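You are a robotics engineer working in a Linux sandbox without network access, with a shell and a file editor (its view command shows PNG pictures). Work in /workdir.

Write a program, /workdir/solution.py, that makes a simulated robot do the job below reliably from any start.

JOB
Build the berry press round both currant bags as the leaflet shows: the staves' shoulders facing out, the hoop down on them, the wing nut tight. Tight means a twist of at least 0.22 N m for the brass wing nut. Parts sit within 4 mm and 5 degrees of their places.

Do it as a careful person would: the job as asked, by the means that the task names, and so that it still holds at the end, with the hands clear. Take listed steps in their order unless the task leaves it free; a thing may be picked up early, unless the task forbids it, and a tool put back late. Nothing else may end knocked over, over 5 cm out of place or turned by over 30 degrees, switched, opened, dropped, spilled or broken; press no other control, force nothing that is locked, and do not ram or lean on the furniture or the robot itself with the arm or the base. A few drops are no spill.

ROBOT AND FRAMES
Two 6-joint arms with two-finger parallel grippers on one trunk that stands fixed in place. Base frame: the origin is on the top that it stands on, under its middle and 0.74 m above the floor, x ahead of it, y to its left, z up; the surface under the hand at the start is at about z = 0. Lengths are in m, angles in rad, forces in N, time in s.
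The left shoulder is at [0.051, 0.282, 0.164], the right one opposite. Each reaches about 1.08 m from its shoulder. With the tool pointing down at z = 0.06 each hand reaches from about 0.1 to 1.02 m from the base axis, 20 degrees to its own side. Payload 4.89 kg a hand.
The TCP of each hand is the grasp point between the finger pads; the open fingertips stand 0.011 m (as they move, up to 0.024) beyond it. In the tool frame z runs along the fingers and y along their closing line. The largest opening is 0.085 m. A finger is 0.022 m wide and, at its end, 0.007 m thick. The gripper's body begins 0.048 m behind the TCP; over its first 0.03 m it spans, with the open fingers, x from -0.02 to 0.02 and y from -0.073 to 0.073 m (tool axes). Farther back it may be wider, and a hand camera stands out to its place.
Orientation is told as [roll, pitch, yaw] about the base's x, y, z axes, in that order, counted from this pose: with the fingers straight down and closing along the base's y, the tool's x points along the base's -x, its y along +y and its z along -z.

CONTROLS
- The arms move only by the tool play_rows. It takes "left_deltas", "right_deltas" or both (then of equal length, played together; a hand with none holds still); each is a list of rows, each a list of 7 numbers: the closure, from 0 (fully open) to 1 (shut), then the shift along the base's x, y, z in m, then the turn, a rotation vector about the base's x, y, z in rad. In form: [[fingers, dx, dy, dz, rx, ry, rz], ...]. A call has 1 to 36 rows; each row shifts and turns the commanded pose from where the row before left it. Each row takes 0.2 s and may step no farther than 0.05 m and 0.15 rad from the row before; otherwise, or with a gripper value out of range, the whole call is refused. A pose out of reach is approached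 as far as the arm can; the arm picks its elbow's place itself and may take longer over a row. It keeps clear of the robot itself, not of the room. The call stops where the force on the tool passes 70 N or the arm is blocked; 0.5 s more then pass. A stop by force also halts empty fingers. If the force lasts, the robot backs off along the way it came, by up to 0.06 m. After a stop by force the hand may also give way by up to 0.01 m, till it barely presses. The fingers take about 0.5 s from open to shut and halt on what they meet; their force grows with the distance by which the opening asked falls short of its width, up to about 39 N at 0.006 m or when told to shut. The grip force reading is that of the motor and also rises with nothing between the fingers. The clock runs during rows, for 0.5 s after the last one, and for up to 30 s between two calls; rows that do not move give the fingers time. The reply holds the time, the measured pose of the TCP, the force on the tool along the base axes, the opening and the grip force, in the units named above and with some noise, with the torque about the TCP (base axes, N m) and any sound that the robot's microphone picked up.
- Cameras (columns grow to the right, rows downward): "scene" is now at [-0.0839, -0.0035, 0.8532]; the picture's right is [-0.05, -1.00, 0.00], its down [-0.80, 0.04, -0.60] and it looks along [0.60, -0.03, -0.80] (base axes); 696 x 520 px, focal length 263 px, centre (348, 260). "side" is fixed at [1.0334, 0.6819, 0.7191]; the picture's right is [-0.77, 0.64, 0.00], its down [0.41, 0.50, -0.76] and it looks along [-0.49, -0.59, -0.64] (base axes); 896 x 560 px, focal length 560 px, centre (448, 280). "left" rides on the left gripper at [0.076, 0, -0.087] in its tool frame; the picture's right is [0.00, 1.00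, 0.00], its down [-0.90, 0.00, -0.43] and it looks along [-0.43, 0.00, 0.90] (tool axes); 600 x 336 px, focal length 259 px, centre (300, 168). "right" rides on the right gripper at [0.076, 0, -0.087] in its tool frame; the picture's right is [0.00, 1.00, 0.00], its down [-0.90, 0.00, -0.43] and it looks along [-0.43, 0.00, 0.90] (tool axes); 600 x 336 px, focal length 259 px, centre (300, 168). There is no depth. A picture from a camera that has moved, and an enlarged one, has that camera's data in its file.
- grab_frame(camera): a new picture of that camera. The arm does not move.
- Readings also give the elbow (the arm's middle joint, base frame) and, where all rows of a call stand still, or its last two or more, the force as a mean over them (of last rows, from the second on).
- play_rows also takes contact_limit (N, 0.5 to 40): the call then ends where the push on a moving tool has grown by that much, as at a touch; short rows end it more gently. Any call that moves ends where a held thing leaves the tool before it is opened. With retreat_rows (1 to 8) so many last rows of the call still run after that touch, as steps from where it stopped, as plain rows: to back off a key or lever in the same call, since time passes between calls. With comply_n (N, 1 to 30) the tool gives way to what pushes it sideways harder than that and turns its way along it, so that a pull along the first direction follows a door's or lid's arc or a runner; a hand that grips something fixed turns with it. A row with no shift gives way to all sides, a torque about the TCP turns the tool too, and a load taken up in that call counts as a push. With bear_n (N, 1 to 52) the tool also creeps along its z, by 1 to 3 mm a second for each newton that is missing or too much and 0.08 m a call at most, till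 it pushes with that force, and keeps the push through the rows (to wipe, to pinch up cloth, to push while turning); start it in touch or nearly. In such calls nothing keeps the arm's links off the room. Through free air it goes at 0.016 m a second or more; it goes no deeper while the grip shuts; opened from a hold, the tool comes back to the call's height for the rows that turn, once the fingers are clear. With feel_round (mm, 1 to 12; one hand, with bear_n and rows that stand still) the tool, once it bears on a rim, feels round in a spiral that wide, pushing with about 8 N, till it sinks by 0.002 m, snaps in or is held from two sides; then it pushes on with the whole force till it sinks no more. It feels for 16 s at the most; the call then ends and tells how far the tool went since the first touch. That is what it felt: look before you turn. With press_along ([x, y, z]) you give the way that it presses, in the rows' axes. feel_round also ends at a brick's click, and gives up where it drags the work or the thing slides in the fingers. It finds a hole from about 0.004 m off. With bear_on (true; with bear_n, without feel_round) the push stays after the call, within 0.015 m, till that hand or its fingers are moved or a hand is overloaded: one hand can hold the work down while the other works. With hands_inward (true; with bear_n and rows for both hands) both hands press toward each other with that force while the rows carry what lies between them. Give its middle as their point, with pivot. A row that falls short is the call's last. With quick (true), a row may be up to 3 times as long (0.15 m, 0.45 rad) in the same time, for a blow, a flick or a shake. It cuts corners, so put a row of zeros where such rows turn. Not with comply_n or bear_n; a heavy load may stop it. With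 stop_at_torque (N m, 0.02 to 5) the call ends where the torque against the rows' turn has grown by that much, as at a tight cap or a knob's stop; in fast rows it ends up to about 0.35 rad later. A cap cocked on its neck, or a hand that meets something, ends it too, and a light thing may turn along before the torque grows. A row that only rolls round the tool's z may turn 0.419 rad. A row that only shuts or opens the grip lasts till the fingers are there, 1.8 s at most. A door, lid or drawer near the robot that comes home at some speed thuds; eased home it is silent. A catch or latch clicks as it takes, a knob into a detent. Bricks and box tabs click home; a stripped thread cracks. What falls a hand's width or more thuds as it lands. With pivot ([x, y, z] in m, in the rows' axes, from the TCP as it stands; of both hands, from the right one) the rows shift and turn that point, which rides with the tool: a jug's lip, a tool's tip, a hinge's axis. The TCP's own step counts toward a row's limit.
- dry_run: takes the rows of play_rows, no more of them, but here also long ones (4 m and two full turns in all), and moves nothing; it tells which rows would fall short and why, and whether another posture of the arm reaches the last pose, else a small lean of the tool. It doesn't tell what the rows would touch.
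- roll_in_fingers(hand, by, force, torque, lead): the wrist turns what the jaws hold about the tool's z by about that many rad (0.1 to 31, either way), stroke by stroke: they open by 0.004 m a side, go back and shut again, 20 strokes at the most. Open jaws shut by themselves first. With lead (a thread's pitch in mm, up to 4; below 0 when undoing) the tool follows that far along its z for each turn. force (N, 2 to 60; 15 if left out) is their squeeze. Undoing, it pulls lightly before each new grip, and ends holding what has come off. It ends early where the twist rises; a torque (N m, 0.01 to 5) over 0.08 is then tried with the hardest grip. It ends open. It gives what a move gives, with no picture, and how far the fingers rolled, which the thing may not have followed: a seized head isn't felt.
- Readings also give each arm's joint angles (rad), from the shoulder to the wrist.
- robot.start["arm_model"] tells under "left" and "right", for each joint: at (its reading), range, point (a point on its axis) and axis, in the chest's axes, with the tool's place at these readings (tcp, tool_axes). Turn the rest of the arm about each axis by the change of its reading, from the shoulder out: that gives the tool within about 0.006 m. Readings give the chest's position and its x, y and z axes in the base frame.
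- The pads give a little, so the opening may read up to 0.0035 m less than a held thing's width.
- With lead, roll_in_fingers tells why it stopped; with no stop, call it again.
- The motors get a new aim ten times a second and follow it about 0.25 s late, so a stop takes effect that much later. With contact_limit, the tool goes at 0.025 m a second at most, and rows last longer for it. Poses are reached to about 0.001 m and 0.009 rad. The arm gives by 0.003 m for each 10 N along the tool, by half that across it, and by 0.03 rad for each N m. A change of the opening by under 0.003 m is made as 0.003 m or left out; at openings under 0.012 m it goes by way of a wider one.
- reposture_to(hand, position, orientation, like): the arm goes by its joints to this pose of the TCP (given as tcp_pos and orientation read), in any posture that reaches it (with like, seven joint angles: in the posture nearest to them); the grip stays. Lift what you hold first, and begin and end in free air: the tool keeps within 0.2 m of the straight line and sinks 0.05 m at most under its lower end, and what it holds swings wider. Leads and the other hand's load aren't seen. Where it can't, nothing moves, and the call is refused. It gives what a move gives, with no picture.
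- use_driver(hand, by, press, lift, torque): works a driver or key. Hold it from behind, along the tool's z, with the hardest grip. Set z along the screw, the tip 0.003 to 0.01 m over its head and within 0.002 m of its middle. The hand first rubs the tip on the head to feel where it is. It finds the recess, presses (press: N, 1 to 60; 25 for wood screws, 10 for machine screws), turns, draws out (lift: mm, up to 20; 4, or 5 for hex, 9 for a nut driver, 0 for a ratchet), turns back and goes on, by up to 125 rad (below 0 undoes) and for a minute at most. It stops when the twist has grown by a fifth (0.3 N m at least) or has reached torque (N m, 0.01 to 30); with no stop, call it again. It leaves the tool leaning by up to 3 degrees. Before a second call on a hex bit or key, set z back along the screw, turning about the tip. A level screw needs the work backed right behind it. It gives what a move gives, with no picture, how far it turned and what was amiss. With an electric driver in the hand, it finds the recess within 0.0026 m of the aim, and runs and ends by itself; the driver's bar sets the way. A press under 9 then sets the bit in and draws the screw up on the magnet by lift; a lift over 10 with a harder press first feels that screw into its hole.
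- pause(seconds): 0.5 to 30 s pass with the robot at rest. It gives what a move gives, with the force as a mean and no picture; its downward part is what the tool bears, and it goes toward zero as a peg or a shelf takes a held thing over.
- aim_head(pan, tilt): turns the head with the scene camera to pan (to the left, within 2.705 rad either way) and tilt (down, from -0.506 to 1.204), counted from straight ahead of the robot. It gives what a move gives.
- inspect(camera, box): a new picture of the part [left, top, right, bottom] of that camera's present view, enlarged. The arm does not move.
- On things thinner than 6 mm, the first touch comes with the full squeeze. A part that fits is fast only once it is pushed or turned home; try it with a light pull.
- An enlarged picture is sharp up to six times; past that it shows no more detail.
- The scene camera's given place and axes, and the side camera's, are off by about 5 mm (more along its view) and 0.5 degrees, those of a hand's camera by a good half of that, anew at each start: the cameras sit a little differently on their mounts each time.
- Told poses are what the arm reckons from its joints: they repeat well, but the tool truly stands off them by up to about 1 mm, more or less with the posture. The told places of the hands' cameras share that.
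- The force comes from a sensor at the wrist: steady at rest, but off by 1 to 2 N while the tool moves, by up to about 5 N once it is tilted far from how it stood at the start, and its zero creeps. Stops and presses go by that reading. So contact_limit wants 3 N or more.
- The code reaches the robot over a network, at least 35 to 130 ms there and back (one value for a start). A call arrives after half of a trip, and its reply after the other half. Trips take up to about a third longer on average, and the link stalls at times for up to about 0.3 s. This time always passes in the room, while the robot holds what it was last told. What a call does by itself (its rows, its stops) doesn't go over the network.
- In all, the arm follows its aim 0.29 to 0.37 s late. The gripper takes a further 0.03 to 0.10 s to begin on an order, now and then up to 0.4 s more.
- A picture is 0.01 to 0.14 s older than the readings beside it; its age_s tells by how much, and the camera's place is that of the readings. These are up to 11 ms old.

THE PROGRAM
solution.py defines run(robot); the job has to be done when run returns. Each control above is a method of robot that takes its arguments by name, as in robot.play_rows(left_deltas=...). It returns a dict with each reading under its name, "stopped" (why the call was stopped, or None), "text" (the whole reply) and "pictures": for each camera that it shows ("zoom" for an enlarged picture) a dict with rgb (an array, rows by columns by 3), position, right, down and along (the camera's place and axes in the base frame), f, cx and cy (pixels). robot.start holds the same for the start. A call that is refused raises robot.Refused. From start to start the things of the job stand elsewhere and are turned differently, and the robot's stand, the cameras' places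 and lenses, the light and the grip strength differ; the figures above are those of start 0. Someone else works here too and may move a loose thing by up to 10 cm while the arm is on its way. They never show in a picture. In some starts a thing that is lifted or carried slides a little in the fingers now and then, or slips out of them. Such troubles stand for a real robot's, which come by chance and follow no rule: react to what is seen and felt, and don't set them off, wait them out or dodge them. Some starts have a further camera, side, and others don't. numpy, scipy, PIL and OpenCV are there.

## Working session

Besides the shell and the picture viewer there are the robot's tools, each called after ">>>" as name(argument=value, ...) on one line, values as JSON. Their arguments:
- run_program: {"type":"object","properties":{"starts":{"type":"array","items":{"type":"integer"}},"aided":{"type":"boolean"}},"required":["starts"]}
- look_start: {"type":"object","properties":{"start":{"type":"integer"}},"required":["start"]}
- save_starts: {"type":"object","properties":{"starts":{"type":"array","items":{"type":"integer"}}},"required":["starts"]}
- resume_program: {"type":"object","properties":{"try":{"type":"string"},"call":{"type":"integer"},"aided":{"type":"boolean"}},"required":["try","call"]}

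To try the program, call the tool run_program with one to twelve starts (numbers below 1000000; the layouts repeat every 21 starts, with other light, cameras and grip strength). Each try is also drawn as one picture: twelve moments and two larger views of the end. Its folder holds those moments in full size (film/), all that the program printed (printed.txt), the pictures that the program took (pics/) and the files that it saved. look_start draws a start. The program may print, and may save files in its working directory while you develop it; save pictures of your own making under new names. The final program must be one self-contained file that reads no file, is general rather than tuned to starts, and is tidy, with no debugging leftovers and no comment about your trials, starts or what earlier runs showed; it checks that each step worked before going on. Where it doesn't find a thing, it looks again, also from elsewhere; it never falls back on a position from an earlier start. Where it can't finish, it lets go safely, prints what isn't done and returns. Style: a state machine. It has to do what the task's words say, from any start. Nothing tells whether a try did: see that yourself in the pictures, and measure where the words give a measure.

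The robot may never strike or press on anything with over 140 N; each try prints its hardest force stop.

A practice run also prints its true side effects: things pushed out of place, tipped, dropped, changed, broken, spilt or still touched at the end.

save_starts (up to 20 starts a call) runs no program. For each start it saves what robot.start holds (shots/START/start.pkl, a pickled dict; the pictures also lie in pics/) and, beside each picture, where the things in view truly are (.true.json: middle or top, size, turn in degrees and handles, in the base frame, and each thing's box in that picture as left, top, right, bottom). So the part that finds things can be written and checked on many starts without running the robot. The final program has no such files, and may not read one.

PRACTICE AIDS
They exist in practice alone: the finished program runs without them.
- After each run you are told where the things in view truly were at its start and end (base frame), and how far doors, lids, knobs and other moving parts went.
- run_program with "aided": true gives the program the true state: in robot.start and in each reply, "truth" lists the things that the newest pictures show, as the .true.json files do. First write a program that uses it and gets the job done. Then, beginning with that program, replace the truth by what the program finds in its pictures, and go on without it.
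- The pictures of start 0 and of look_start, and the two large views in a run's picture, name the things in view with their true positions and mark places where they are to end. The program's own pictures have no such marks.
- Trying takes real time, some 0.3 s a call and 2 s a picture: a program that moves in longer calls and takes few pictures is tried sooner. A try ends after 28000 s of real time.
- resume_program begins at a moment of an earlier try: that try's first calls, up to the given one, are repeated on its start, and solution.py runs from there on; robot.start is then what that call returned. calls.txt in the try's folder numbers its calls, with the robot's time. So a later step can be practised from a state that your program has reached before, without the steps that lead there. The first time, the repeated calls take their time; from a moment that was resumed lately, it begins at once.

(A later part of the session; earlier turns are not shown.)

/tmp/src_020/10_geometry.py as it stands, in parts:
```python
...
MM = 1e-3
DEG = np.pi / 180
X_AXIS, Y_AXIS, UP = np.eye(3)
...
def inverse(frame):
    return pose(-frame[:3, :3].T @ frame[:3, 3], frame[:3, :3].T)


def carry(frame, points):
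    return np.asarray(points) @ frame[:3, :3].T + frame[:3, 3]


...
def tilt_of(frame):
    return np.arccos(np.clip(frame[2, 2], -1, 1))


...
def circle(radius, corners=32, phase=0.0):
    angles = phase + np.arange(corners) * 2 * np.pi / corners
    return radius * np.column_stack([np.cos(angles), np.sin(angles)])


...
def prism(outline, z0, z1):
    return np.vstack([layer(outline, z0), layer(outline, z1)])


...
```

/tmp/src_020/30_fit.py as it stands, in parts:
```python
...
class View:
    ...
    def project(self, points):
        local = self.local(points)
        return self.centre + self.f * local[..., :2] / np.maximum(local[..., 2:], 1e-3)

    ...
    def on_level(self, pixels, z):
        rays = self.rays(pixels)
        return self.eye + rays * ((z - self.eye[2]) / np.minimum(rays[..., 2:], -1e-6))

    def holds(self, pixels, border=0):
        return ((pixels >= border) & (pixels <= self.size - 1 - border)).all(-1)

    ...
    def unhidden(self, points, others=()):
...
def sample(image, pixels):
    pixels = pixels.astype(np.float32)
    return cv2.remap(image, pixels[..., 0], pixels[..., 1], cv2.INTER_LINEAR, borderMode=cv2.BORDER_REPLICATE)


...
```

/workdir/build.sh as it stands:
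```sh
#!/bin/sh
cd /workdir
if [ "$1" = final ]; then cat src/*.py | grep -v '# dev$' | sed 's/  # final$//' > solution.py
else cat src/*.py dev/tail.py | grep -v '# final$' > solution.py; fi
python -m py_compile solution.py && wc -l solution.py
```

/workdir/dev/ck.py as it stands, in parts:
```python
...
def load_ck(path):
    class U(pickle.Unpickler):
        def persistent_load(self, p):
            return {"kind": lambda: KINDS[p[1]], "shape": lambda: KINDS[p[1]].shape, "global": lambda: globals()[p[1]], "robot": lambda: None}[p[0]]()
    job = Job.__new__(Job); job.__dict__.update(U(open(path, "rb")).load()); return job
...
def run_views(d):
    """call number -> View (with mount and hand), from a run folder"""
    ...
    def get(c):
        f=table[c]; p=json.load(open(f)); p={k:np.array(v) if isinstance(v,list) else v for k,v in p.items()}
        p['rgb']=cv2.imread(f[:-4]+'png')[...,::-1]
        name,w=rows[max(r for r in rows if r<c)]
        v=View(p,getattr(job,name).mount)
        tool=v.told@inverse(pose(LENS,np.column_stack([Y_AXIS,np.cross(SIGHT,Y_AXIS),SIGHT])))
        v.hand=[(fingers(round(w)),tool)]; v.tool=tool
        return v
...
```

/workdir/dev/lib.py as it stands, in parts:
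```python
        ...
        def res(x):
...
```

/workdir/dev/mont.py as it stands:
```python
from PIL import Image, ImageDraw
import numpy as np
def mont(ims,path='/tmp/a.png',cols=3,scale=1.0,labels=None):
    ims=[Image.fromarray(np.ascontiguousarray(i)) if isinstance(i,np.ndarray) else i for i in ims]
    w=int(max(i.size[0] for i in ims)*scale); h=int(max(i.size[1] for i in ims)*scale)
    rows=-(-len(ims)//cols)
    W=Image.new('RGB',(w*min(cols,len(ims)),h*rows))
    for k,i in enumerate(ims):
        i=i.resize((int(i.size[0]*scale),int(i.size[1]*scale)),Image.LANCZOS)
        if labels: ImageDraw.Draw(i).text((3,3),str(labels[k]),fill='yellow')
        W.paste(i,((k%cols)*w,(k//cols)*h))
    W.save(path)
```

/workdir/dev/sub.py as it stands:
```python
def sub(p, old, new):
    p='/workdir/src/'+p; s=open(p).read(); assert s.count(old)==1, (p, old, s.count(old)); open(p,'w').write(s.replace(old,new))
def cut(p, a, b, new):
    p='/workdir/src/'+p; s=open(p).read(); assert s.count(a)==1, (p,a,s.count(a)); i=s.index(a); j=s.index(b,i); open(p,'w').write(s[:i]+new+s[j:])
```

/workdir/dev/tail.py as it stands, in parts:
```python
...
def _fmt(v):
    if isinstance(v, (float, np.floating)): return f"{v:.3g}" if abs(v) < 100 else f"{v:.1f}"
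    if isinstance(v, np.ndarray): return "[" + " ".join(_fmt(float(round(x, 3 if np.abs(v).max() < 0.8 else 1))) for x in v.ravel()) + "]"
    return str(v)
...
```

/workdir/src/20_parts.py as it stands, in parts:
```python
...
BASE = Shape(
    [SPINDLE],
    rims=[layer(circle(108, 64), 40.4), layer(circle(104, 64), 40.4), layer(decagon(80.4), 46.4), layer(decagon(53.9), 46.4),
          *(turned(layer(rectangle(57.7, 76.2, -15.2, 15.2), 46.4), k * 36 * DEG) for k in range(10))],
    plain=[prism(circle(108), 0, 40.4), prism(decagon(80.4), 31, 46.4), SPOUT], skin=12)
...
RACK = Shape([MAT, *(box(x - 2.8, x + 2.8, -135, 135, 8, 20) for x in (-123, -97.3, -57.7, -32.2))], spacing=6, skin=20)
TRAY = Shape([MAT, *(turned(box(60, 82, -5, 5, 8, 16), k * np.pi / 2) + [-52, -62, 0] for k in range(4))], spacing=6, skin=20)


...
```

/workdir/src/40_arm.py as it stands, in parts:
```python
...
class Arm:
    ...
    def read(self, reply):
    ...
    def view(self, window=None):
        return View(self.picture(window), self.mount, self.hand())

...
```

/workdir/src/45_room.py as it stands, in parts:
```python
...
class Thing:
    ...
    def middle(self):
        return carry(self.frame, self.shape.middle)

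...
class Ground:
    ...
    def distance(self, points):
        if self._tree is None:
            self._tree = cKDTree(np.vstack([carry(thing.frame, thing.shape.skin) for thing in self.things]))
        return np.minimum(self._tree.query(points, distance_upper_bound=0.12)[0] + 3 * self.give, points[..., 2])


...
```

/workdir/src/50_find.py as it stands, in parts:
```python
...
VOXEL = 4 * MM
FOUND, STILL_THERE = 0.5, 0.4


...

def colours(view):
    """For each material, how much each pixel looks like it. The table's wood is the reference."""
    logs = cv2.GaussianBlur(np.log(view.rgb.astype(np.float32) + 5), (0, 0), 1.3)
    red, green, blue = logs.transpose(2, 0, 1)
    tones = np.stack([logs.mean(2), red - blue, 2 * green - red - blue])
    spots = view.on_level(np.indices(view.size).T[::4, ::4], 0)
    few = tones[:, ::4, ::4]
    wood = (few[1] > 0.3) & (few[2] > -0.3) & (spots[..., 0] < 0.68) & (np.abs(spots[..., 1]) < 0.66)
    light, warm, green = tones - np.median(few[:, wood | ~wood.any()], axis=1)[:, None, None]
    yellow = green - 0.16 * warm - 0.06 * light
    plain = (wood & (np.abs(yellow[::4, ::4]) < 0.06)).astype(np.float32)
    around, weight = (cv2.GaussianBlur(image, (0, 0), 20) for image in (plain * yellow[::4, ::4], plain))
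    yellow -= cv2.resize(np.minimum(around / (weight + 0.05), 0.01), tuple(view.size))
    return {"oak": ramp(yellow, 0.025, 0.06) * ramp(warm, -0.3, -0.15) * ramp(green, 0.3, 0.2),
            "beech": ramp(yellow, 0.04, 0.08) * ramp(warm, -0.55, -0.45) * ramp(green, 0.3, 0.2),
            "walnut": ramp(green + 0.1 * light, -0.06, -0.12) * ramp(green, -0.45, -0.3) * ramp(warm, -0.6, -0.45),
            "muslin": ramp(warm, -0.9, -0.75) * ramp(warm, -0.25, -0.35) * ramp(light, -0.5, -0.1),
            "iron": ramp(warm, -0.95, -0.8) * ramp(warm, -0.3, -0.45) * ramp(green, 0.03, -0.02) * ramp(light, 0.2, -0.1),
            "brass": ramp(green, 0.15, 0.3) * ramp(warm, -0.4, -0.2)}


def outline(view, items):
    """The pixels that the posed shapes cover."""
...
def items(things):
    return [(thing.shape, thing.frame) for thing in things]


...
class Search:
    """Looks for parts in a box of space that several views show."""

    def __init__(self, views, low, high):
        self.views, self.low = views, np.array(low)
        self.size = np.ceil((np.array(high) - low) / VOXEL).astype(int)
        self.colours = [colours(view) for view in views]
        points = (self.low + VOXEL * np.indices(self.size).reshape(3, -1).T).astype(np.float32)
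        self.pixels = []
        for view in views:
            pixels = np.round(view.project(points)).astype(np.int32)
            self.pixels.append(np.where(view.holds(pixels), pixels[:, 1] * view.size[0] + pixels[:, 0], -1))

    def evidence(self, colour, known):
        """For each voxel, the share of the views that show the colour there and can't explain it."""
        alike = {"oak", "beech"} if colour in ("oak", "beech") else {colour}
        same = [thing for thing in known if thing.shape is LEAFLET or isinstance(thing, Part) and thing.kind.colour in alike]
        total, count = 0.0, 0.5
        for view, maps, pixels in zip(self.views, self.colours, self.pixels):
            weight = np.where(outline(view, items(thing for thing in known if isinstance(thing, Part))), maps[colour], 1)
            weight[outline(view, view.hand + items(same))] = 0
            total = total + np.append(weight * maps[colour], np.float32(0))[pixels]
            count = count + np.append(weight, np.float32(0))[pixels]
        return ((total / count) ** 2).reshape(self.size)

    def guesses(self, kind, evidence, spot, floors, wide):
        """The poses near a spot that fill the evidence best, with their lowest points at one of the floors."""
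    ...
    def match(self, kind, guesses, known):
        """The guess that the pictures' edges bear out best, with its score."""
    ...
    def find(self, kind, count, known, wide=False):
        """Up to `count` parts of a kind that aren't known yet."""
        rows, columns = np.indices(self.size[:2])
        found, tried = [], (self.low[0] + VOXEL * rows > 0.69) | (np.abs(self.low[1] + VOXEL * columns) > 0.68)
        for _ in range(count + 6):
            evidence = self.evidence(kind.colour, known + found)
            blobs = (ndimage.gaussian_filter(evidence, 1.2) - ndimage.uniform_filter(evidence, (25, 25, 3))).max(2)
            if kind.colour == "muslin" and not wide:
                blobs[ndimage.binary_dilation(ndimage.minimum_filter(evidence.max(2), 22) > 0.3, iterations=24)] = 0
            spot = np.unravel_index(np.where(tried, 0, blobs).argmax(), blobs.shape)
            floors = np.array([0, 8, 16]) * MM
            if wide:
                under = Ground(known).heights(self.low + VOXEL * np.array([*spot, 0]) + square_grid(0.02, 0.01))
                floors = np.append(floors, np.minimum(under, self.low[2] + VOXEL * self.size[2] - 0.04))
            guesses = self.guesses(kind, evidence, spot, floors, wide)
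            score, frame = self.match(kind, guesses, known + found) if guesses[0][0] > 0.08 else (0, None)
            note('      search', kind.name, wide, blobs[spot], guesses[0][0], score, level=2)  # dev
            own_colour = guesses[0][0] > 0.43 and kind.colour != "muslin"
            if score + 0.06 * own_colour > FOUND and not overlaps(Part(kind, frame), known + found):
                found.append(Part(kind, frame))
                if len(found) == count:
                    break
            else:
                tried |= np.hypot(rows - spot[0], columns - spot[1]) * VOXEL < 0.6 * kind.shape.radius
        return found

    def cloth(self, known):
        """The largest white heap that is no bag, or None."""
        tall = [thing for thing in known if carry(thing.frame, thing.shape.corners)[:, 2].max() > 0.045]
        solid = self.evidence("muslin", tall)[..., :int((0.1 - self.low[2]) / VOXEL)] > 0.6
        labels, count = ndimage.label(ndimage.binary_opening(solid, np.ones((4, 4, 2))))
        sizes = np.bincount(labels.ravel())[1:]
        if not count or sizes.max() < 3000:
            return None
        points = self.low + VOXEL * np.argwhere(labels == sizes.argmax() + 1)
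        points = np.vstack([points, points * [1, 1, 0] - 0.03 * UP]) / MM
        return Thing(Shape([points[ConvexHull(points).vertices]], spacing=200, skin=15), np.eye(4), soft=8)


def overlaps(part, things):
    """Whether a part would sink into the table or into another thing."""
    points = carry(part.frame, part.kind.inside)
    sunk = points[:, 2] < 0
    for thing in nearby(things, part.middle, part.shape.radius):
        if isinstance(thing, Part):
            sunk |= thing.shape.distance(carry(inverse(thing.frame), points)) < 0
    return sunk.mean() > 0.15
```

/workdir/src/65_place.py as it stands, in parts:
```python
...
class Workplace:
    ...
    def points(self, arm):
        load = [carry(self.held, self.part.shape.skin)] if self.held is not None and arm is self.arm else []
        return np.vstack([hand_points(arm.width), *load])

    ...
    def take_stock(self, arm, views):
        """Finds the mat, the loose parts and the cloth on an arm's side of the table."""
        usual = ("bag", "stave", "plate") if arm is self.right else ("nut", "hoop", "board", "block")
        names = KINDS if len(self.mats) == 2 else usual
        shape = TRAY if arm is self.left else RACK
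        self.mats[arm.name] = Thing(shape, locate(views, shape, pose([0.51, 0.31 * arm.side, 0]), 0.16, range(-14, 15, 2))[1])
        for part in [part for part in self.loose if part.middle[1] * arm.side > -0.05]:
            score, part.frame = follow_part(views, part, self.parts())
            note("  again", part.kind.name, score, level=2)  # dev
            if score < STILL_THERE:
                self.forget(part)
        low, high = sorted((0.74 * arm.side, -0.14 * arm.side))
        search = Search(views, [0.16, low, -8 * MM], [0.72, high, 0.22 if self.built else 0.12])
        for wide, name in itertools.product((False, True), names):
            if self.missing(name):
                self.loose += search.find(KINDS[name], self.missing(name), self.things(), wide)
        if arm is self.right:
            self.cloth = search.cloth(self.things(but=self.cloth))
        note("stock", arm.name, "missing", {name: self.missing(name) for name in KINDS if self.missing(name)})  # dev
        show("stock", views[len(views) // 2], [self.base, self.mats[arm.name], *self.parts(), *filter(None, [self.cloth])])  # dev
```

View /tmp/a.png

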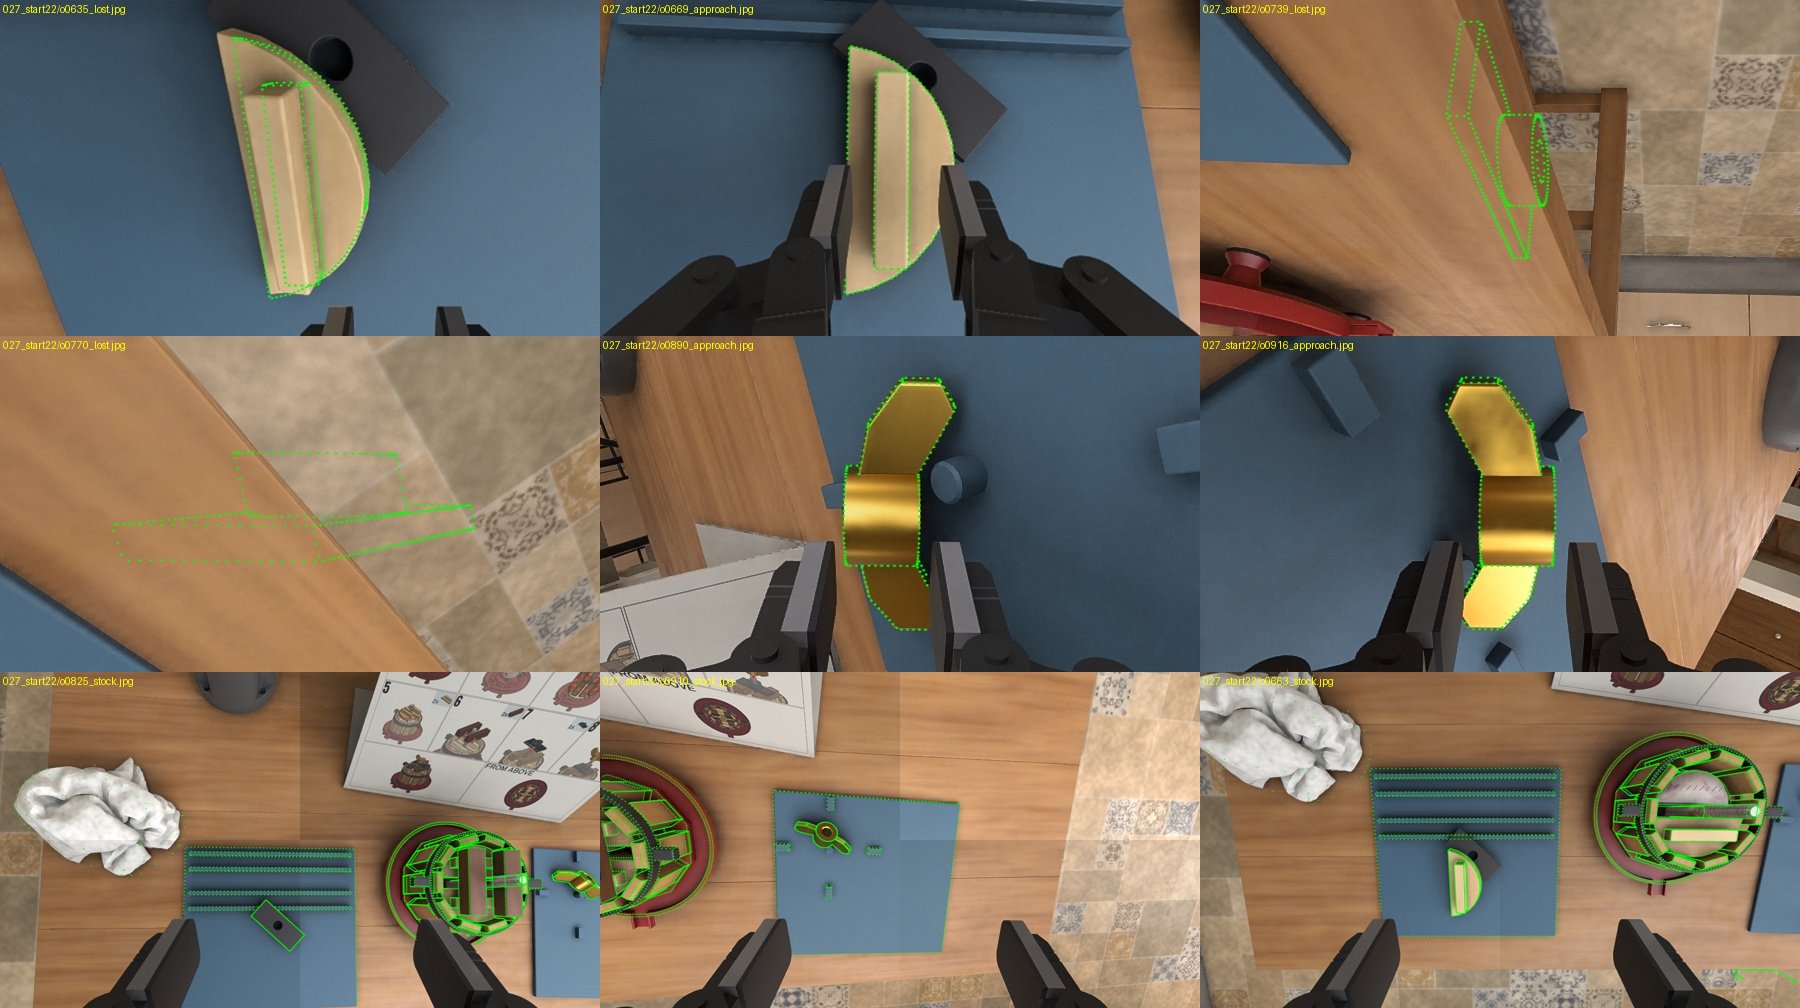

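```bash
cd /workdir && grep "search plate" runs/027_start22/log.txt | cut -c1-80 | head -40 | tr '\n' ';' | sed 's/  */ /g'; cat > /tmp/t.py <<'E'
exec(open('/workdir/dev/ck.py').read())
for d in sorted(glob.glob('runs/023_*')+glob.glob('runs/020_*')):
    job=load_ck(sorted(glob.glob(d+'/ck*.pkl'))[0]); n=[p for p in job.loose if p.kind.name=='nut']
    if n: print(d[5:], (inverse(job.mats['left'].frame)@n[0].frame)[:3,3]/MM, max(p.middle[0] for p in job.loose).round(3), max(abs(p.middle[1]) for p in job.loose).round(3))
E
python /tmp/t.py; grep -n "class Shape" -A32 src/10_geometry.py
```

```text
 538 91 search plate False 0.642 0.258 0.312; 538 91 search plate False 0.562 0.0205 0; 538 91 search plate False 0.47 0.0206 0; 538 92 search plate False 0.443 0.188 0.59; 579 133 search plate False 0.339 0.186 0.701; 579 133 search plate False 0.317 0.159 0.397; 579 134 search plate False 0.299 0.186 0.417; 579 134 search plate False 0.298 0.0687 0; 579 135 search plate False 0.292 0.163 0.464; 579 136 search plate False 0.268 0.135 0.464; 579 136 search plate False 0.263 0.146 0.424; 579 140 search plate True 0.339 0.267 0.518; 579 141 search plate True 0.317 0.277 0.455; 579 142 search plate True 0.299 0.267 0.646; 579 143 search plate True 0.298 0.229 0.46; 579 144 search plate True 0.292 0.258 0.518; 579 145 search plate True 0.268 0.239 0.55; 579 146 search plate True 0.263 0.192 0.59; 767 408 search plate False 0.364 0.148 0.37; 767 409 search plate False 0.281 0.112 0.505; 798 436 search plate False 0.546 0.0193 0; 798 437 search plate False 0.441 0.0167 0; 798 438 search plate False 0.389 0.156 0.46; 798 438 search plate False 0.383 0.0121 0; 798 438 search plate False 0.359 0 0; 798 439 search plate False 0.344 0.141 0.481; 798 441 search plate False 0.332 0.196 0.494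; 798 442 search plate True 0.546 0.184 0.187; 798 443 search plate True 0.441 0.184 0.187; 798 445 search plate True 0.389 0.29 0.568; 798 446 search plate True 0.383 0.177 0.232; 798 447 search plate True 0.359 0.218 0.32; 798 449 search plate True 0.344 0.29 0.568; 798 450 search plate True 0.332 0.286 0.544; 825 476 search plate False 0.606 0.403 0.789;020_start11 [-51.92 -62.16   8.63] 0.66 0.517
020_start15 [-52.34 -62.25   8.33] 0.669 0.463
020_start16 [-52.04 -62.44   8.76] 0.646 0.465
020_start17 [-52.13 -61.91   8.16] 0.655 0.546
020_start19 [-51.71 -61.77   8.71] 0.658 0.507
020_start4 [-52.28 -62.41   8.79] 0.646 0.513
020_start8 [-52.21 -62.3    9.27] 0.623 0.488
023_start22 [-52.03 -62.07   8.74] 0.663 0.58
023_start23 [-52.   -62.19   8.35] 0.663 0.509
023_start24 [-51.94 -61.96   8.7 ] 0.704 0.562
023_start29 [-51.72 -62.4    8.69] 0.623 0.489
023_start34 [-52.1  -61.92   8.5 ] 0.661 0.56
023_start35 [-51.83 -62.24   8.73] 0.661 0.532
023_start40 [-52.04 -62.21   8.14] 0.658 0.51
181:class Shape:
182-    """A rigid thing made of convex bodies, with points along the edges that a camera can see.
183-
184-    `bodies` show their edges, `plain` bodies only take up room, and `rims` are further closed
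185-    edges on faces that look up.
186-    """
187-
188-    def __init__(self, bodies, rims=(), plain=(), spacing=2.5, skin=3.0):
189-        self.solids = [Solid(np.asarray(body) * MM) for body in (*bodies, *plain)]
190-        self.vertices = np.vstack([*bodies, *rims]) * MM
191-        self.corners = np.vstack([solid.corners for solid in self.solids])
192-        edges, first = [], 0
193-        for solid in self.solids[:len(bodies)]:
194-            edges += [(first + a, first + b, one, other) for a, b, one, other in solid.edges]
195-            first += len(solid.corners)
196-        for rim in rims:
197-            edges += [(first + k, first + (k + 1) % len(rim), UP, UP) for k in range(len(rim))]
198-            first += len(rim)
199-        self._sample(edges, spacing * MM)
200-        self.middle = (self.corners.min(0) + self.corners.max(0)) / 2
201-        self.radius = np.linalg.norm(self.corners - self.middle, axis=1).max()
202-        surface = np.vstack([solid.surface(0.7 * skin * MM) for solid in self.solids])
203-        self.skin = thinned(np.vstack([self.corners, surface]), skin * MM)
204-
205-    def _sample(self, edges, spacing):
206-        rows = []
207-        for a, b, one, other in edges:
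208-            count = max(1, round(np.linalg.norm(self.vertices[b] - self.vertices[a]) / spacing))
209-            rows += [(a, b, (k + 0.5) / count, *one, *other) for k in range(count)]
210-        rows = np.array(rows)
211-        ends, share, one, other = rows[:, :2].astype(int), rows[:, 2:3], rows[:, 3:6], rows[:, 6:9]
212-        start, end = self.vertices[ends[:, 0]], self.vertices[ends[:, 1]]
213-        points = start + share * (end - start)
```

```bash
cd /workdir && cat > /tmp/t.py <<'E'
import glob,re,collections,numpy as np
D=collections.defaultdict(list)
for d in sorted(glob.glob('runs/019_*')+glob.glob('runs/02[03]_*')):
    for l in open(d+'/log.txt'):
        if 'checkpoint' in l: break
        m=re.match(r'\s*\d+\s+\d+\s+search (\w+) (\w+) (\S+) (\S+) (\S+)',l)
        if m: D[m[1]].append((float(m[5]),float(m[4]),float(m[3]),m[2][0],d[5:]))
for k,v in D.items():
    acc=[x for x in v if x[0]>0.44]; a=np.array([x[:3] for x in acc])
    print(k,len(v),len(acc),'score',np.percentile(a[:,0],[0,5,50]).round(2),'worth',np.percentile(a[:,1],[0,5,50]).round(2))
    print('   low',[(x[0],x[1],x[3],x[4][4:]) for x in sorted(acc,key=lambda x:x[0]+x[1])[:6]])
    print('   rej',[(x[0],x[1],x[3],x[4][4:]) for x in v if x[0]<=0.44][:6])
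E
python /tmp/t.py; python -c "
exec(open('/workdir/dev/ck.py').read())
job=load_ck('runs/023_start24/ck0116.pkl'); print([(p.kind.name,p.middle) for p in job.loose if p.middle[0]>0.68])"; grep -E "!!|stock|search bag" runs/023_start24/log.txt | cut -c1-100
```

```text
bag 83 52 score [0.46 0.46 0.62] worth [0.23 0.44 0.55]
   low [(0.524, 0.228, 'T', 'start24'), (0.456, 0.548, 'F', 'start24'), (0.456, 0.551, 'F', 'start24'), (0.456, 0.551, 'F', 'start24'), (0.459, 0.559, 'T', 'start24'), (0.459, 0.559, 'T', 'start24')]
   rej [(0.329, 0.251, 'F', 'start18'), (0.29, 0.266, 'F', 'start18'), (0.29, 0.266, 'F', 'start18'), (0.382, 0.265, 'F', 'start18'), (0.248, 0.263, 'F', 'start18'), (0.17, 0.184, 'F', 'start7')]
stave 259 219 score [0.45 0.5  0.69] worth [0.09 0.43 0.57]
   low [(0.482, 0.0918, 'T', 'start4'), (0.518, 0.343, 'F', 'start24'), (0.47, 0.423, 'T', 'start4'), (0.47, 0.431, 'F', 'start4'), (0.468, 0.476, 'F', 'start4'), (0.468, 0.476, 'T', 'start4')]
   rej [(0.295, 0.2, 'F', 'start4'), (0.295, 0.2, 'F', 'start4'), (0.0, 0.0567, 'F', 'start4'), (0.33, 0.102, 'F', 'start4'), (0.34, 0.193, 'F', 'start4'), (0.275, 0.198, 'F', 'start4')]
plate 21 21 score [0.67 0.68 0.79] worth [0.29 0.35 0.46]
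   low [(0.79, 0.292, 'F', 'start7'), (0.675, 0.42, 'F', 'start29'), (0.778, 0.357, 'F', 'start9'), (0.765, 0.375, 'F', 'start23'), (0.671, 0.485, 'F', 'start24'), (0.87, 0.347, 'F', 'start34')]
   rej []
nut 35 32 score [0.46 0.48 0.58] worth [0.42 0.45 0.55]
   low [(0.484, 0.418, 'T', 'start15'), (0.485, 0.458, 'F', 'start15'), (0.484, 0.489, 'F', 'start15'), (0.484, 0.519, 'F', 'start15'), (0.484, 0.519, 'T', 'start15'), (0.458, 0.55, 'F', 'start29')]
   rej [(0.0, 0.0779, 'F', 'start15'), (0.331, 0.458, 'T', 'start15'), (0.247, 0.157, 'T', 'start15')]
hoop 22 22 score [0.45 0.62 0.76] worth [0.16 0.17 0.22]
   low [(0.454, 0.162, 'F', 'start29'), (0.63, 0.202, 'F', 'start29'), (0.669, 0.166, 'F', 'start34'), (0.683, 0.189, 'F', 'start17'), (0.623, 0.252, 'F', 'start15'), (0.641, 0.243, 'F', 'start35')]
   rej []
board 42 42 score [0.55 0.59 0.8 ] worth [0.41 0.43 0.5 ]
   low [(0.55, 0.456, 'F', 'start34'), (0.605, 0.456, 'F', 'start15'), (0.588, 0.473, 'F', 'start29'), (0.587, 0.501, 'F', 'start29'), (0.65, 0.454, 'F', 'start17'), (0.736, 0.412, 'F', 'start34')]
   rej []
block 42 42 score [0.54 0.59 0.77] worth [0.51 0.57 0.66]
   low [(0.544, 0.594, 'F', 'start29'), (0.646, 0.523, 'F', 'start34'), (0.624, 0.574, 'F', 'start15'), (0.592, 0.629, 'F', 'start29'), (0.724, 0.51, 'F', 'start24'), (0.671, 0.579, 'F', 'start34')]
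   rej []
[('bag', array([0.7 , 0.45, 0.05]))]
  52    62       search bag False 0.617 0.548 0.456
  52    63       search bag False 0.601 0.529 0.5
  52    64       search bag False 0.578 0.551 0.456
  52    65       search bag False 0.461 0.144 0.322
  52    66       search bag False 0.389 0.551 0.456
  52    67       search bag False 0.38 0.144 0.322
  52    69       search bag False 0.35 0.16 0.228
  52    70       search bag False 0.333 0.151 0.216
  52    89       search bag True 0.6 0.559 0.459
  52    92       search bag True 0.572 0.559 0.459
  52    94       search bag True 0.522 0.559 0.459
  52    95       search bag True 0.461 0.185 0.361
  52    98       search bag True 0.454 0.343 0.23
  52   101       search bag True 0.434 0.327 0.243
  52   103       search bag True 0.419 0.371 0.261
  52   103 stock right missing {'bag': 1, 'hoop': 1, 'board': 2, 'block': 2, 'nut': 1}
  91   157 stock left missing {'bag': 1}
 116   183       search bag False 0.541 0.292 0.259
 116   183       search bag False 0.484 0.292 0.259
 116   184       search bag False 0.433 0.0891 0.357
 116   185       search bag False 0.405 0.16 0.29
 116   186       search bag False 0.376 0.169 0.313
 116   187       search bag False 0.348 0.197 0.428
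 116   187       search bag False 0.326 0.197 0.284
 116   191       search bag True 0.541 0.278 0.271
 116   194       search bag True 0.484 0.278 0.271
 116   196       search bag True 0.433 0.122 0.368
 116   198       search bag True 0.405 0.164 0.35
 116   200       search bag True 0.376 0.164 0.35
 116   201       search bag True 0.348 0.228 0.524
 116   201 stock left missing {}
 144   256 !! Setback the bag is not where it was
 172   283       search bag False 0.591 0.108 0.537
 172   284       search bag False 0.503 0.267 0.271
 172   284       search bag False 0.419 0.0267 0
 172   284       search bag False 0.392 0.0129 0
 172   285       search bag False 0.372 0.267 0.303
 172   286       search bag False 0.369 0.086 0.301
 172   287       search bag False 0.369 0.12 0.325
 172   289       search bag True 0.591 0.198 0.382
 172   292       search bag True 0.522 0.271 0.285
 172   294       search bag True 0.442 0.193 0.296
 172   295       search bag True 0.419 0.0363 0
 172   297       search bag True 0.396 0.271 0.285
 172   299       search bag True 0.392 0.027 0
 172   301       search bag True 0.39 0.106 0.211
 172   301 stock left missing {'bag': 1}
 199   338       search bag False 0.581 0.586 0.495
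 199   340       search bag False 0.559 0.586 0.495
 199   341       search bag False 0.557 0.155 0.356
 199   343       search bag False 0.524 0.233 0.369
 199   345       search bag False 0.508 0.586 0.495
 199   346       search bag False 0.412 0.226 0.369
 199   348       search bag False 0.396 0.586 0.495
 199   351       search bag True 0.581 0.586 0.497
 199   354       search bag True 0.559 0.586 0.497
 199   358       search bag True 0.557 0.252 0.386
 199   361       search bag True 0.524 0.25 0.3
 199   364       search bag True 0.508 0.586 0.497
 199   369       search bag True 0.463 0.325 0.25
 199   373       search bag True 0.459 0.334 0.249
 199   373 stock right missing {'bag': 1}
 214   398       search bag False 0.574 0.54 0.555
 214   398 stock right missing {}
 521   808 !! Setback the stave is not where it was
 549   843 stock right missing {}
```

```bash
cd /workdir && cat > /tmp/t.py <<'E'
exec(open('/workdir/dev/ck.py').read())
for d in sorted(glob.glob('runs/023_*')+glob.glob('runs/020_*')):
    job=load_ck(sorted(glob.glob(d+'/ck*.pkl'))[0]); get=run_views(d); res={'x':[],'l':[],'r':[]}
    for c in range(5,80):
        try: v=get(c)
        except Exception: continue
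        if v.size[0]!=600 or abs(v.f-job.left.focal*2.4)>60: continue
        logs=cv2.GaussianBlur(np.log(v.rgb.astype(np.float32)+5),(0,0),1.3); warm=logs[...,0]-logs[...,2]
        def prof(P):
            px=v.project(P); ok=v.holds(px,3)&v.unhidden(P)
            return np.where(ok,sample(warm,px[None])[0],np.nan)
        for key,lines in (('x',[np.array([(x,y,0) for x in np.arange(.66,.78,.002)]) for y in np.arange(-.6,.6,.02)]),
                          ('l',[np.array([(x,y,0) for y in np.arange(.55,.8,.002)]) for x in np.arange(.3,.68,.02)]),
                          ('r',[np.array([(x,-y,0) for y in np.arange(.55,.8,.002)]) for x in np.arange(.3,.68,.02)])):
            for P in lines:
                w=prof(P); g=w[:-3]-w[3:]
                if np.isfinite(g).sum()>20 and np.nanmax(g)>0.25: k=np.nanargmax(g); res[key].append(P[k+1,0 if key=='x' else 1])
    print(d[5:],{k:round(float(np.median(r)),3) for k,r in res.items() if r},'base',job.base.frame[:2,3].round(3),'mats',[m.frame[:2,3].round(3) for m in job.mats.values()])
E
python /tmp/t.py 2>&1 | grep -v Warn
```

```text
020_start11 {'x': 0.712, 'l': 0.58, 'r': -0.776} base [ 0.46 -0.1 ] mats [array([ 0.51, -0.41]), array([0.52, 0.22])]
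020_start15 {'x': 0.708, 'l': 0.68, 'r': -0.678} base [ 0.45 -0.01] mats [array([ 0.52, -0.31]), array([0.52, 0.31])]
020_start16 {'x': 0.712, 'l': 0.676, 'r': -0.678} base [ 0.46 -0.02] mats [array([ 0.51, -0.3 ]), array([0.5, 0.3])]
020_start17 {'x': 0.71, 'l': 0.78, 'r': -0.58} base [0.46 0.1 ] mats [array([ 0.51, -0.2 ]), array([0.51, 0.41])]
020_start19 {'x': 0.71, 'l': 0.728, 'r': -0.63} base [0.44 0.04] mats [array([ 0.51, -0.26]), array([0.51, 0.36])]
020_start4 {'x': 0.71, 'l': 0.678, 'r': -0.678} base [ 0.46 -0.02] mats [array([ 0.51, -0.3 ]), array([0.5, 0.3])]
020_start8 {'x': 0.71, 'l': 0.63, 'r': -0.728} base [ 0.47 -0.05] mats [array([ 0.51, -0.35]), array([0.51, 0.26])]
023_start22 {'x': 0.712, 'l': 0.628, 'r': -0.728} base [ 0.44 -0.06] mats [array([ 0.51, -0.35]), array([0.51, 0.27])]
023_start23 {'x': 0.71, 'l': 0.728, 'r': -0.63} base [0.5  0.03] mats [array([ 0.51, -0.25]), array([0.52, 0.35])]
023_start24 {'x': 0.712, 'l': 0.78, 'r': -0.578} base [0.48 0.08] mats [array([ 0.51, -0.2 ]), array([0.51, 0.41])]
023_start29 {'x': 0.712, 'r': -0.728} base [ 0.47 -0.05] mats [array([ 0.51, -0.35]), array([0.51, 0.26])]
023_start34 {'x': 0.71, 'l': 0.776, 'r': -0.578} base [0.46 0.1 ] mats [array([ 0.51, -0.2 ]), array([0.5 , 0.41])]
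023_start35 {'x': 0.71, 'l': 0.68, 'r': -0.679} base [ 0.5 -0. ] mats [array([ 0.51, -0.3 ]), array([0.52, 0.31])]
023_start40 {'x': 0.71, 'l': 0.73, 'r': -0.628} base [0.44 0.04] mats [array([ 0.51, -0.25]), array([0.51, 0.36])]
```

```bash
cd /workdir && cat > /tmp/p.py <<'E'
exec(open('/workdir/dev/sub.py').read())
sub('50_find.py','''    """Looks for parts in a box of space that several views show."""

    def __init__(self, views, low, high):
        self.views, self.low = views, np.array(low)
        self.size = np.ceil((np.array(high) - low) / VOXEL).astype(int)
        self.colours = [colours(view) for view in views]
''','''    """Looks for parts in a box of space that several views show. The box ends at the table's front and side edges."""

    def __init__(self, views, low, high, middle):
        self.views, self.low = views, np.array(low)
        self.size = np.ceil((np.array(high) - low) / VOXEL).astype(int)
        self.colours = [colours(view) for view in views]
        self.floors = [~on_table(view.on_level(np.indices(view.size).T, 0) - middle * Y_AXIS) for view in views]
''')
sub('50_find.py','''    def evidence(self, colour, known):''','''    def evidence(self, colour, known, overhang=False):''')
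sub('50_find.py','''        for view, maps, pixels in zip(self.views, self.colours, self.pixels):''','''        for view, maps, floor, pixels in zip(self.views, self.colours, self.floors, self.pixels):''')
sub('50_find.py','''            weight[outline(view, view.hand + items(same))] = 0''','''            weight[outline(view, view.hand + items(same)) | floor & (not overhang)] = 0''')
sub('50_find.py','''self.evidence("muslin", tall)[''','''self.evidence("muslin", tall, overhang=True)[''')
sub('50_find.py','''        found, tried = [], (self.low[0] + VOXEL * rows > 0.69) | (np.abs(self.low[1] + VOXEL * columns) > 0.68)
''','''        found, tried = [], np.zeros(rows.shape, bool)
''')
sub('50_find.py','''            own_colour = guesses[0][0] > 0.43 and kind.colour != "muslin"
            if score + 0.06 * own_colour > FOUND and not''','''            if score > (FOUND if guesses[0][0] < 0.43 else LIKELY) and not''')
sub('50_find.py','''FOUND, STILL_THERE = 0.5, 0.4
''','''FOUND, LIKELY, STILL_THERE = 0.5, 0.44, 0.4
TABLE_FRONT, TABLE_SIDE, MAT_SIDE = 0.71, 0.68, 0.305
''')
sub('50_find.py','''def colours(view):''','''def on_table(points):
    """Whether points lie over the table, counted from its middle line."""
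    return (points[..., 0] < TABLE_FRONT) & (np.abs(points[..., 1]) < TABLE_SIDE)


def colours(view):''')
sub('50_find.py','''Looks for parts in a box of space that several views show. The box ends at the table's front and side edges.''','''Looks for parts in a box of space that several views show. `middle` is the y of the table's middle line.''')
sub('65_place.py','''        low, high = sorted((0.74 * arm.side, -0.14 * arm.side))
        search = Search(views, [0.16, low, -8 * MM], [0.72, high, 0.22 if self.built else 0.12])
''','''        middle = self.mats[arm.name].frame[1, 3] - arm.side * MAT_SIDE
        low, high = sorted((middle + arm.side * (TABLE_SIDE + 0.02), middle - arm.side * 0.14))
        search = Search(views, [0.16, low, -8 * MM], [TABLE_FRONT, high, 0.22 if self.built else 0.12], middle)
''')
sub('65_place.py','''if part.middle[1] * arm.side > -0.05]:''','''if part.middle[1] * arm.side > -0.05]:''')
sub('20_parts.py','''for k in range(4))], spacing=6, skin=20)''','''for k in range(4))],
             plain=[prism(circle(6.5, 8), 8, 22) + [-52, -62, 0]], spacing=6, skin=20)''')
E
python /tmp/p.py; ./build.sh; cat >> dev/ck.py <<'E'
def survey_before(d,c):
    """the wide views of the last survey of one arm that ends at or before call c"""
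    get=run_views(d); moves={int(l.split()[0]) for l in open(d+'/log.txt') if re.match(r'\s*\d+\s+\d+     (left|right) \d+ ',l)}
    views=[]; k=c; side=None
    rows={int(l.split()[0]):l.split()[2] for l in open(d+'/log.txt') if re.match(r'\s*\d+\s+\d+     (left|right) \d+ ',l)}
    while k>4 and len(views)<5 and c-k<48:
        if not any(j in moves for j in range(k-3,k+1)) and k-4 in moves:
            if side and rows[k-4]!=side: break
            side=rows[k-4]; t=[get(j) for j in range(k-3,k+1)]; v=t[0]
            v.rgb=np.vstack([np.hstack([t[0].rgb,t[1].rgb]),np.hstack([t[2].rgb,t[3].rgb])]); v.size=np.array(v.rgb.shape[1::-1]); views.insert(0,v); k-=4
        else:
            if views and k not in moves: break
            k-=1
    return side,views
E
cat > /tmp/t.py <<'E'
exec(open('/workdir/dev/ck.py').read())
def note(*a,level=1):
    if 'search' in a[0] or 'stock' in a[0]: print(" ".join(_fmt(v) for v in a).strip(),end='; ')
def show(*a): pass
for d,c,ck,name in (('027_start22',538,'ck0579','plate'),('027_start22',579,'ck0579','plate'),('027_start22',767,'ck0767','plate'),('027_start22',798,'ck0767','plate'),
               ('023_start24',52,'ck0116','bag'),('023_start24',116,'ck0116','bag'),('023_start24',199,'ck0214','bag')):
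    d='runs/'+d; job=load_ck(f'{d}/{ck}.pkl'); side,views=survey_before(d,c); print('\n##',d,c,side,len(views))
    job.loose=[p for p in job.loose if p.kind.name!=name]
    job.take_stock(getattr(job,side),views); print([(p.middle.round(3),round(tilt_of(p.frame)/DEG)) for p in job.loose if p.kind.name==name])
E
python /tmp/t.py
```

```text
2315 solution.py

## runs/027_start22 538 right 5
search plate False 0.643 0.255 0.312; search plate False 0.559 0.021 0; search plate False 0.464 0.0173 0; search plate False 0.434 0.192 0.48; search plate False 0.372 0.173 0.553; search plate False 0.314 0.203 0.563; stock right missing {}; [(array([ 0.42, -0.02,  0.02]), 26)]

## runs/027_start22 579 left 3
search plate False 0.335 0.177 0.38; search plate False 0.309 0.174 0.337; search plate False 0.301 0.177 0.364; search plate False 0.298 0.0485 0; search plate False 0.286 0.153 0.457; search plate False 0.264 0.138 0.482; search plate False 0.256 0.174 0.315; search plate True 0.335 0.263 0.597; search plate True 0.309 0.258 0.453; search plate True 0.301 0.263 0.62; search plate True 0.298 0.234 0.399; search plate True 0.286 0.259 0.589; search plate True 0.264 0.259 0.542; search plate True 0.256 0.242 0.454; stock left missing {'plate': 1}; []

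## runs/027_start22 767 left 5
search plate False 0.372 0.157 0.383; search plate False 0.287 0.106 0.234; search plate False 0.241 0.124 0.521; search plate False 0.218 0.143 0.508; search plate False 0.211 0.157 0.508; search plate False 0.205 0.143 0.508; search plate False 0.199 0.157 0.383; search plate True 0.372 0.273 0.445; search plate True 0.287 0.137 0.25; search plate True 0.241 0.26 0.34; search plate True 0.218 0.218 0.488; search plate True 0.211 0.235 0.375; search plate True 0.205 0.225 0.565; search plate True 0.199 0.273 0.375; stock left missing {'plate': 1}; []

## runs/027_start22 798 left 5
search plate False 0.545 0.0189 0; search plate False 0.445 0.0171 0; search plate False 0.386 0.149 0.442; search plate False 0.382 0.0113 0; search plate False 0.357 0 0; search plate False 0.34 0.178 0.465; search plate False 0.339 0.147 0.326; search plate True 0.545 0.183 0.18; search plate True 0.445 0.183 0.191; search plate True 0.386 0.299 0.521; search plate True 0.382 0.162 0.242; search plate True 0.357 0.211 0.295; search plate True 0.34 0.233 0.519; search plate True 0.339 0.299 0.505; stock left missing {'plate': 1}; []

## runs/023_start24 52 right 5
search bag False 0.6 0.552 0.459; search bag False 0.596 0.528 0.513; stock right missing {}; [(array([ 0.55, -0.27,  0.04]), 2), (array([ 0.55, -0.16,  0.04]), 1)]

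## runs/023_start24 116 left 5
search bag False 0.537 0.286 0.25; search bag False 0.485 0.286 0.25; search bag False 0.424 0.0847 0.38; search bag False 0.394 0.154 0.29; search bag False 0.374 0.154 0.29; search bag False 0.293 0.247 0.305; search bag False 0.285 0.193 0.289; search bag False 0.267 0.129 0.281; search bag True 0.537 0.271 0.288; search bag True 0.485 0.271 0.288; search bag True 0.438 0.242 0.303; search bag True 0.424 0.118 0.358; search bag True 0.394 0.175 0.25; search bag True 0.374 0.175 0.256; search bag True 0.341 0.206 0.302; search bag True 0.293 0.242 0.24; stock left missing {'bag': 2}; []

## runs/023_start24 199 right 5
search bag False 0.58 0.591 0.495; stock right missing {}; [(array([ 0.55, -0.27,  0.05]), 3)]
```

```bash
cd /workdir && cat > /tmp/p.py <<'E'
exec(open('/workdir/dev/sub.py').read())
sub('50_find.py','''    """Whether a part would sink into the table or into another thing."""''','''    """Whether a part would sink into the table, into another part, or under the floor of the press's dish."""''')
sub('50_find.py','''        if isinstance(thing, Part):
            sunk |= thing.shape.distance(carry(inverse(thing.frame), points)) < 0
''','''        if isinstance(thing, Part) or thing.shape is BASE:
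            sunk |= thing.shape.distance(carry(inverse(thing.frame), points)) < (-11 * MM if thing.shape is BASE else 0)
''')
E
python /tmp/p.py; ./build.sh; sed -i "s/^for d,c,ck,name in ((.*/for d,c,ck,name in (('027_start22',538,'ck0579','plate'),('027_start22',663,'ck0663','plate'),/; s/^               ('023_start24',52.*/):/" /tmp/t.py; python /tmp/t.py
```

```text
2315 solution.py

## runs/027_start22 538 right 5
search plate False 0.643 0.255 0.312; search plate False 0.559 0.021 0; search plate False 0.464 0.0173 0; search plate False 0.434 0.192 0.48; search plate False 0.372 0.173 0.553; search plate False 0.314 0.203 0.563; search plate False 0.297 0.203 0.563; search plate True 0.643 0.414 0.862; stock right missing {}; [(array([ 0.53, -0.36,  0.03]), 103)]

## runs/027_start22 663 right 5
search plate False 0.653 0.464 0.778; stock right missing {}; [(array([ 0.51, -0.34,  0.02]), 179)]
```

```bash
cd /workdir && ls runs/027_start22 | grep -v -E "^(o[0-9]|ck)" ; ls runs/027_start22/film | head -20; cat dev/creep.py | head -30; rm -f dev/exp.py.bak; mv dev/exp.py dev/exp_topple.py; df -h /workdir | tail -1
```

```text
calls.txt
film
film.png
log.txt
pics
printed.txt
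solution.py
00_837s.png
01_926s.png
02_1002s.png
03_1082s.png
04_1194s.png
05_1324s.png
06_1381s.png
07_1494s.png
08_1627s.png
09_1749s.png
10_1936s.png
11_1963s.png
exec(open('/workdir/dev/ck.py').read())
KEYS=(('block',0),('block',1),('plate',0),('board',0),('board',1),('hoop',0))
def measure(job,views,nut):
    s,bf=follow_part(views,Thing(job.basket(),job.base.frame),job.parts(),3*MM,SETTLED); out=[]
    for key in KEYS:
        p=job.built[key]; others=list(job.built.values())+[Part(KINDS['nut'],bf@PLACES['nut'][0])]*nut
        sc,f=follow_part(views,p,others,4*MM,RESTING); loc=inverse(bf)@f; pl=PLACES[key[0]][key[1]]
        dd=carry(loc,p.shape.middle)-carry(pl,p.shape.middle); a=wrap(2*(heading(loc[:,0])-heading(pl[:,0])))/2
        out.append([dd[0]*1e3,dd[1]*1e3,a/DEG])
    return np.array(out),bf
def track(d):
    L=open(d+'/log.txt').read().splitlines()
    if not any(' final ' in l for l in L): return
    get=run_views(d); ck=sorted(glob.glob(d+'/ck*nut.pkl'))[-1]; job=load_ck(ck); c0=int(os.path.basename(ck)[2:6])
    cf=int(next(l for l in L if ' final ' in l).split()[0]); tw=[l for l in L if ' twist ' in l]; ct=int(tw[0].split()[0])
    pre=[int(l.split()[0]) for l in L if ' seen ' in l and c0<int(l.split()[0])<ct][-4:]
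    a,b0=measure(job,[get(c) for c in pre],1); b,b1=measure(job,[get(cf),get(cf-2)],1)
    print(os.path.basename(d),'steps',len(tw),'base turned',round(wrap(heading(b1[:,0])-heading(b0[:,0]))/DEG,1),'last',tw[-1].split('twist')[1][:30])
    print('   pre ',' '.join(f"{k[0][:3]}({x:+.1f},{y:+.1f},{t:+.1f})" for k,(x,y,t) in zip(KEYS,a)))
    print('   move',' '.join(f"{k[0][:3]}({x:+.1f},{y:+.1f},{t:+.1f})" for k,(x,y,t) in zip(KEYS,b-a)),flush=True)
for a in sys.argv[1:]:
    for d in sorted(glob.glob('/workdir/runs/'+a+'*')):
        try: track(d)
        except Exception as e: print(d,repr(e))
/dev/vda        252G  5.9G   76G   8% /
```

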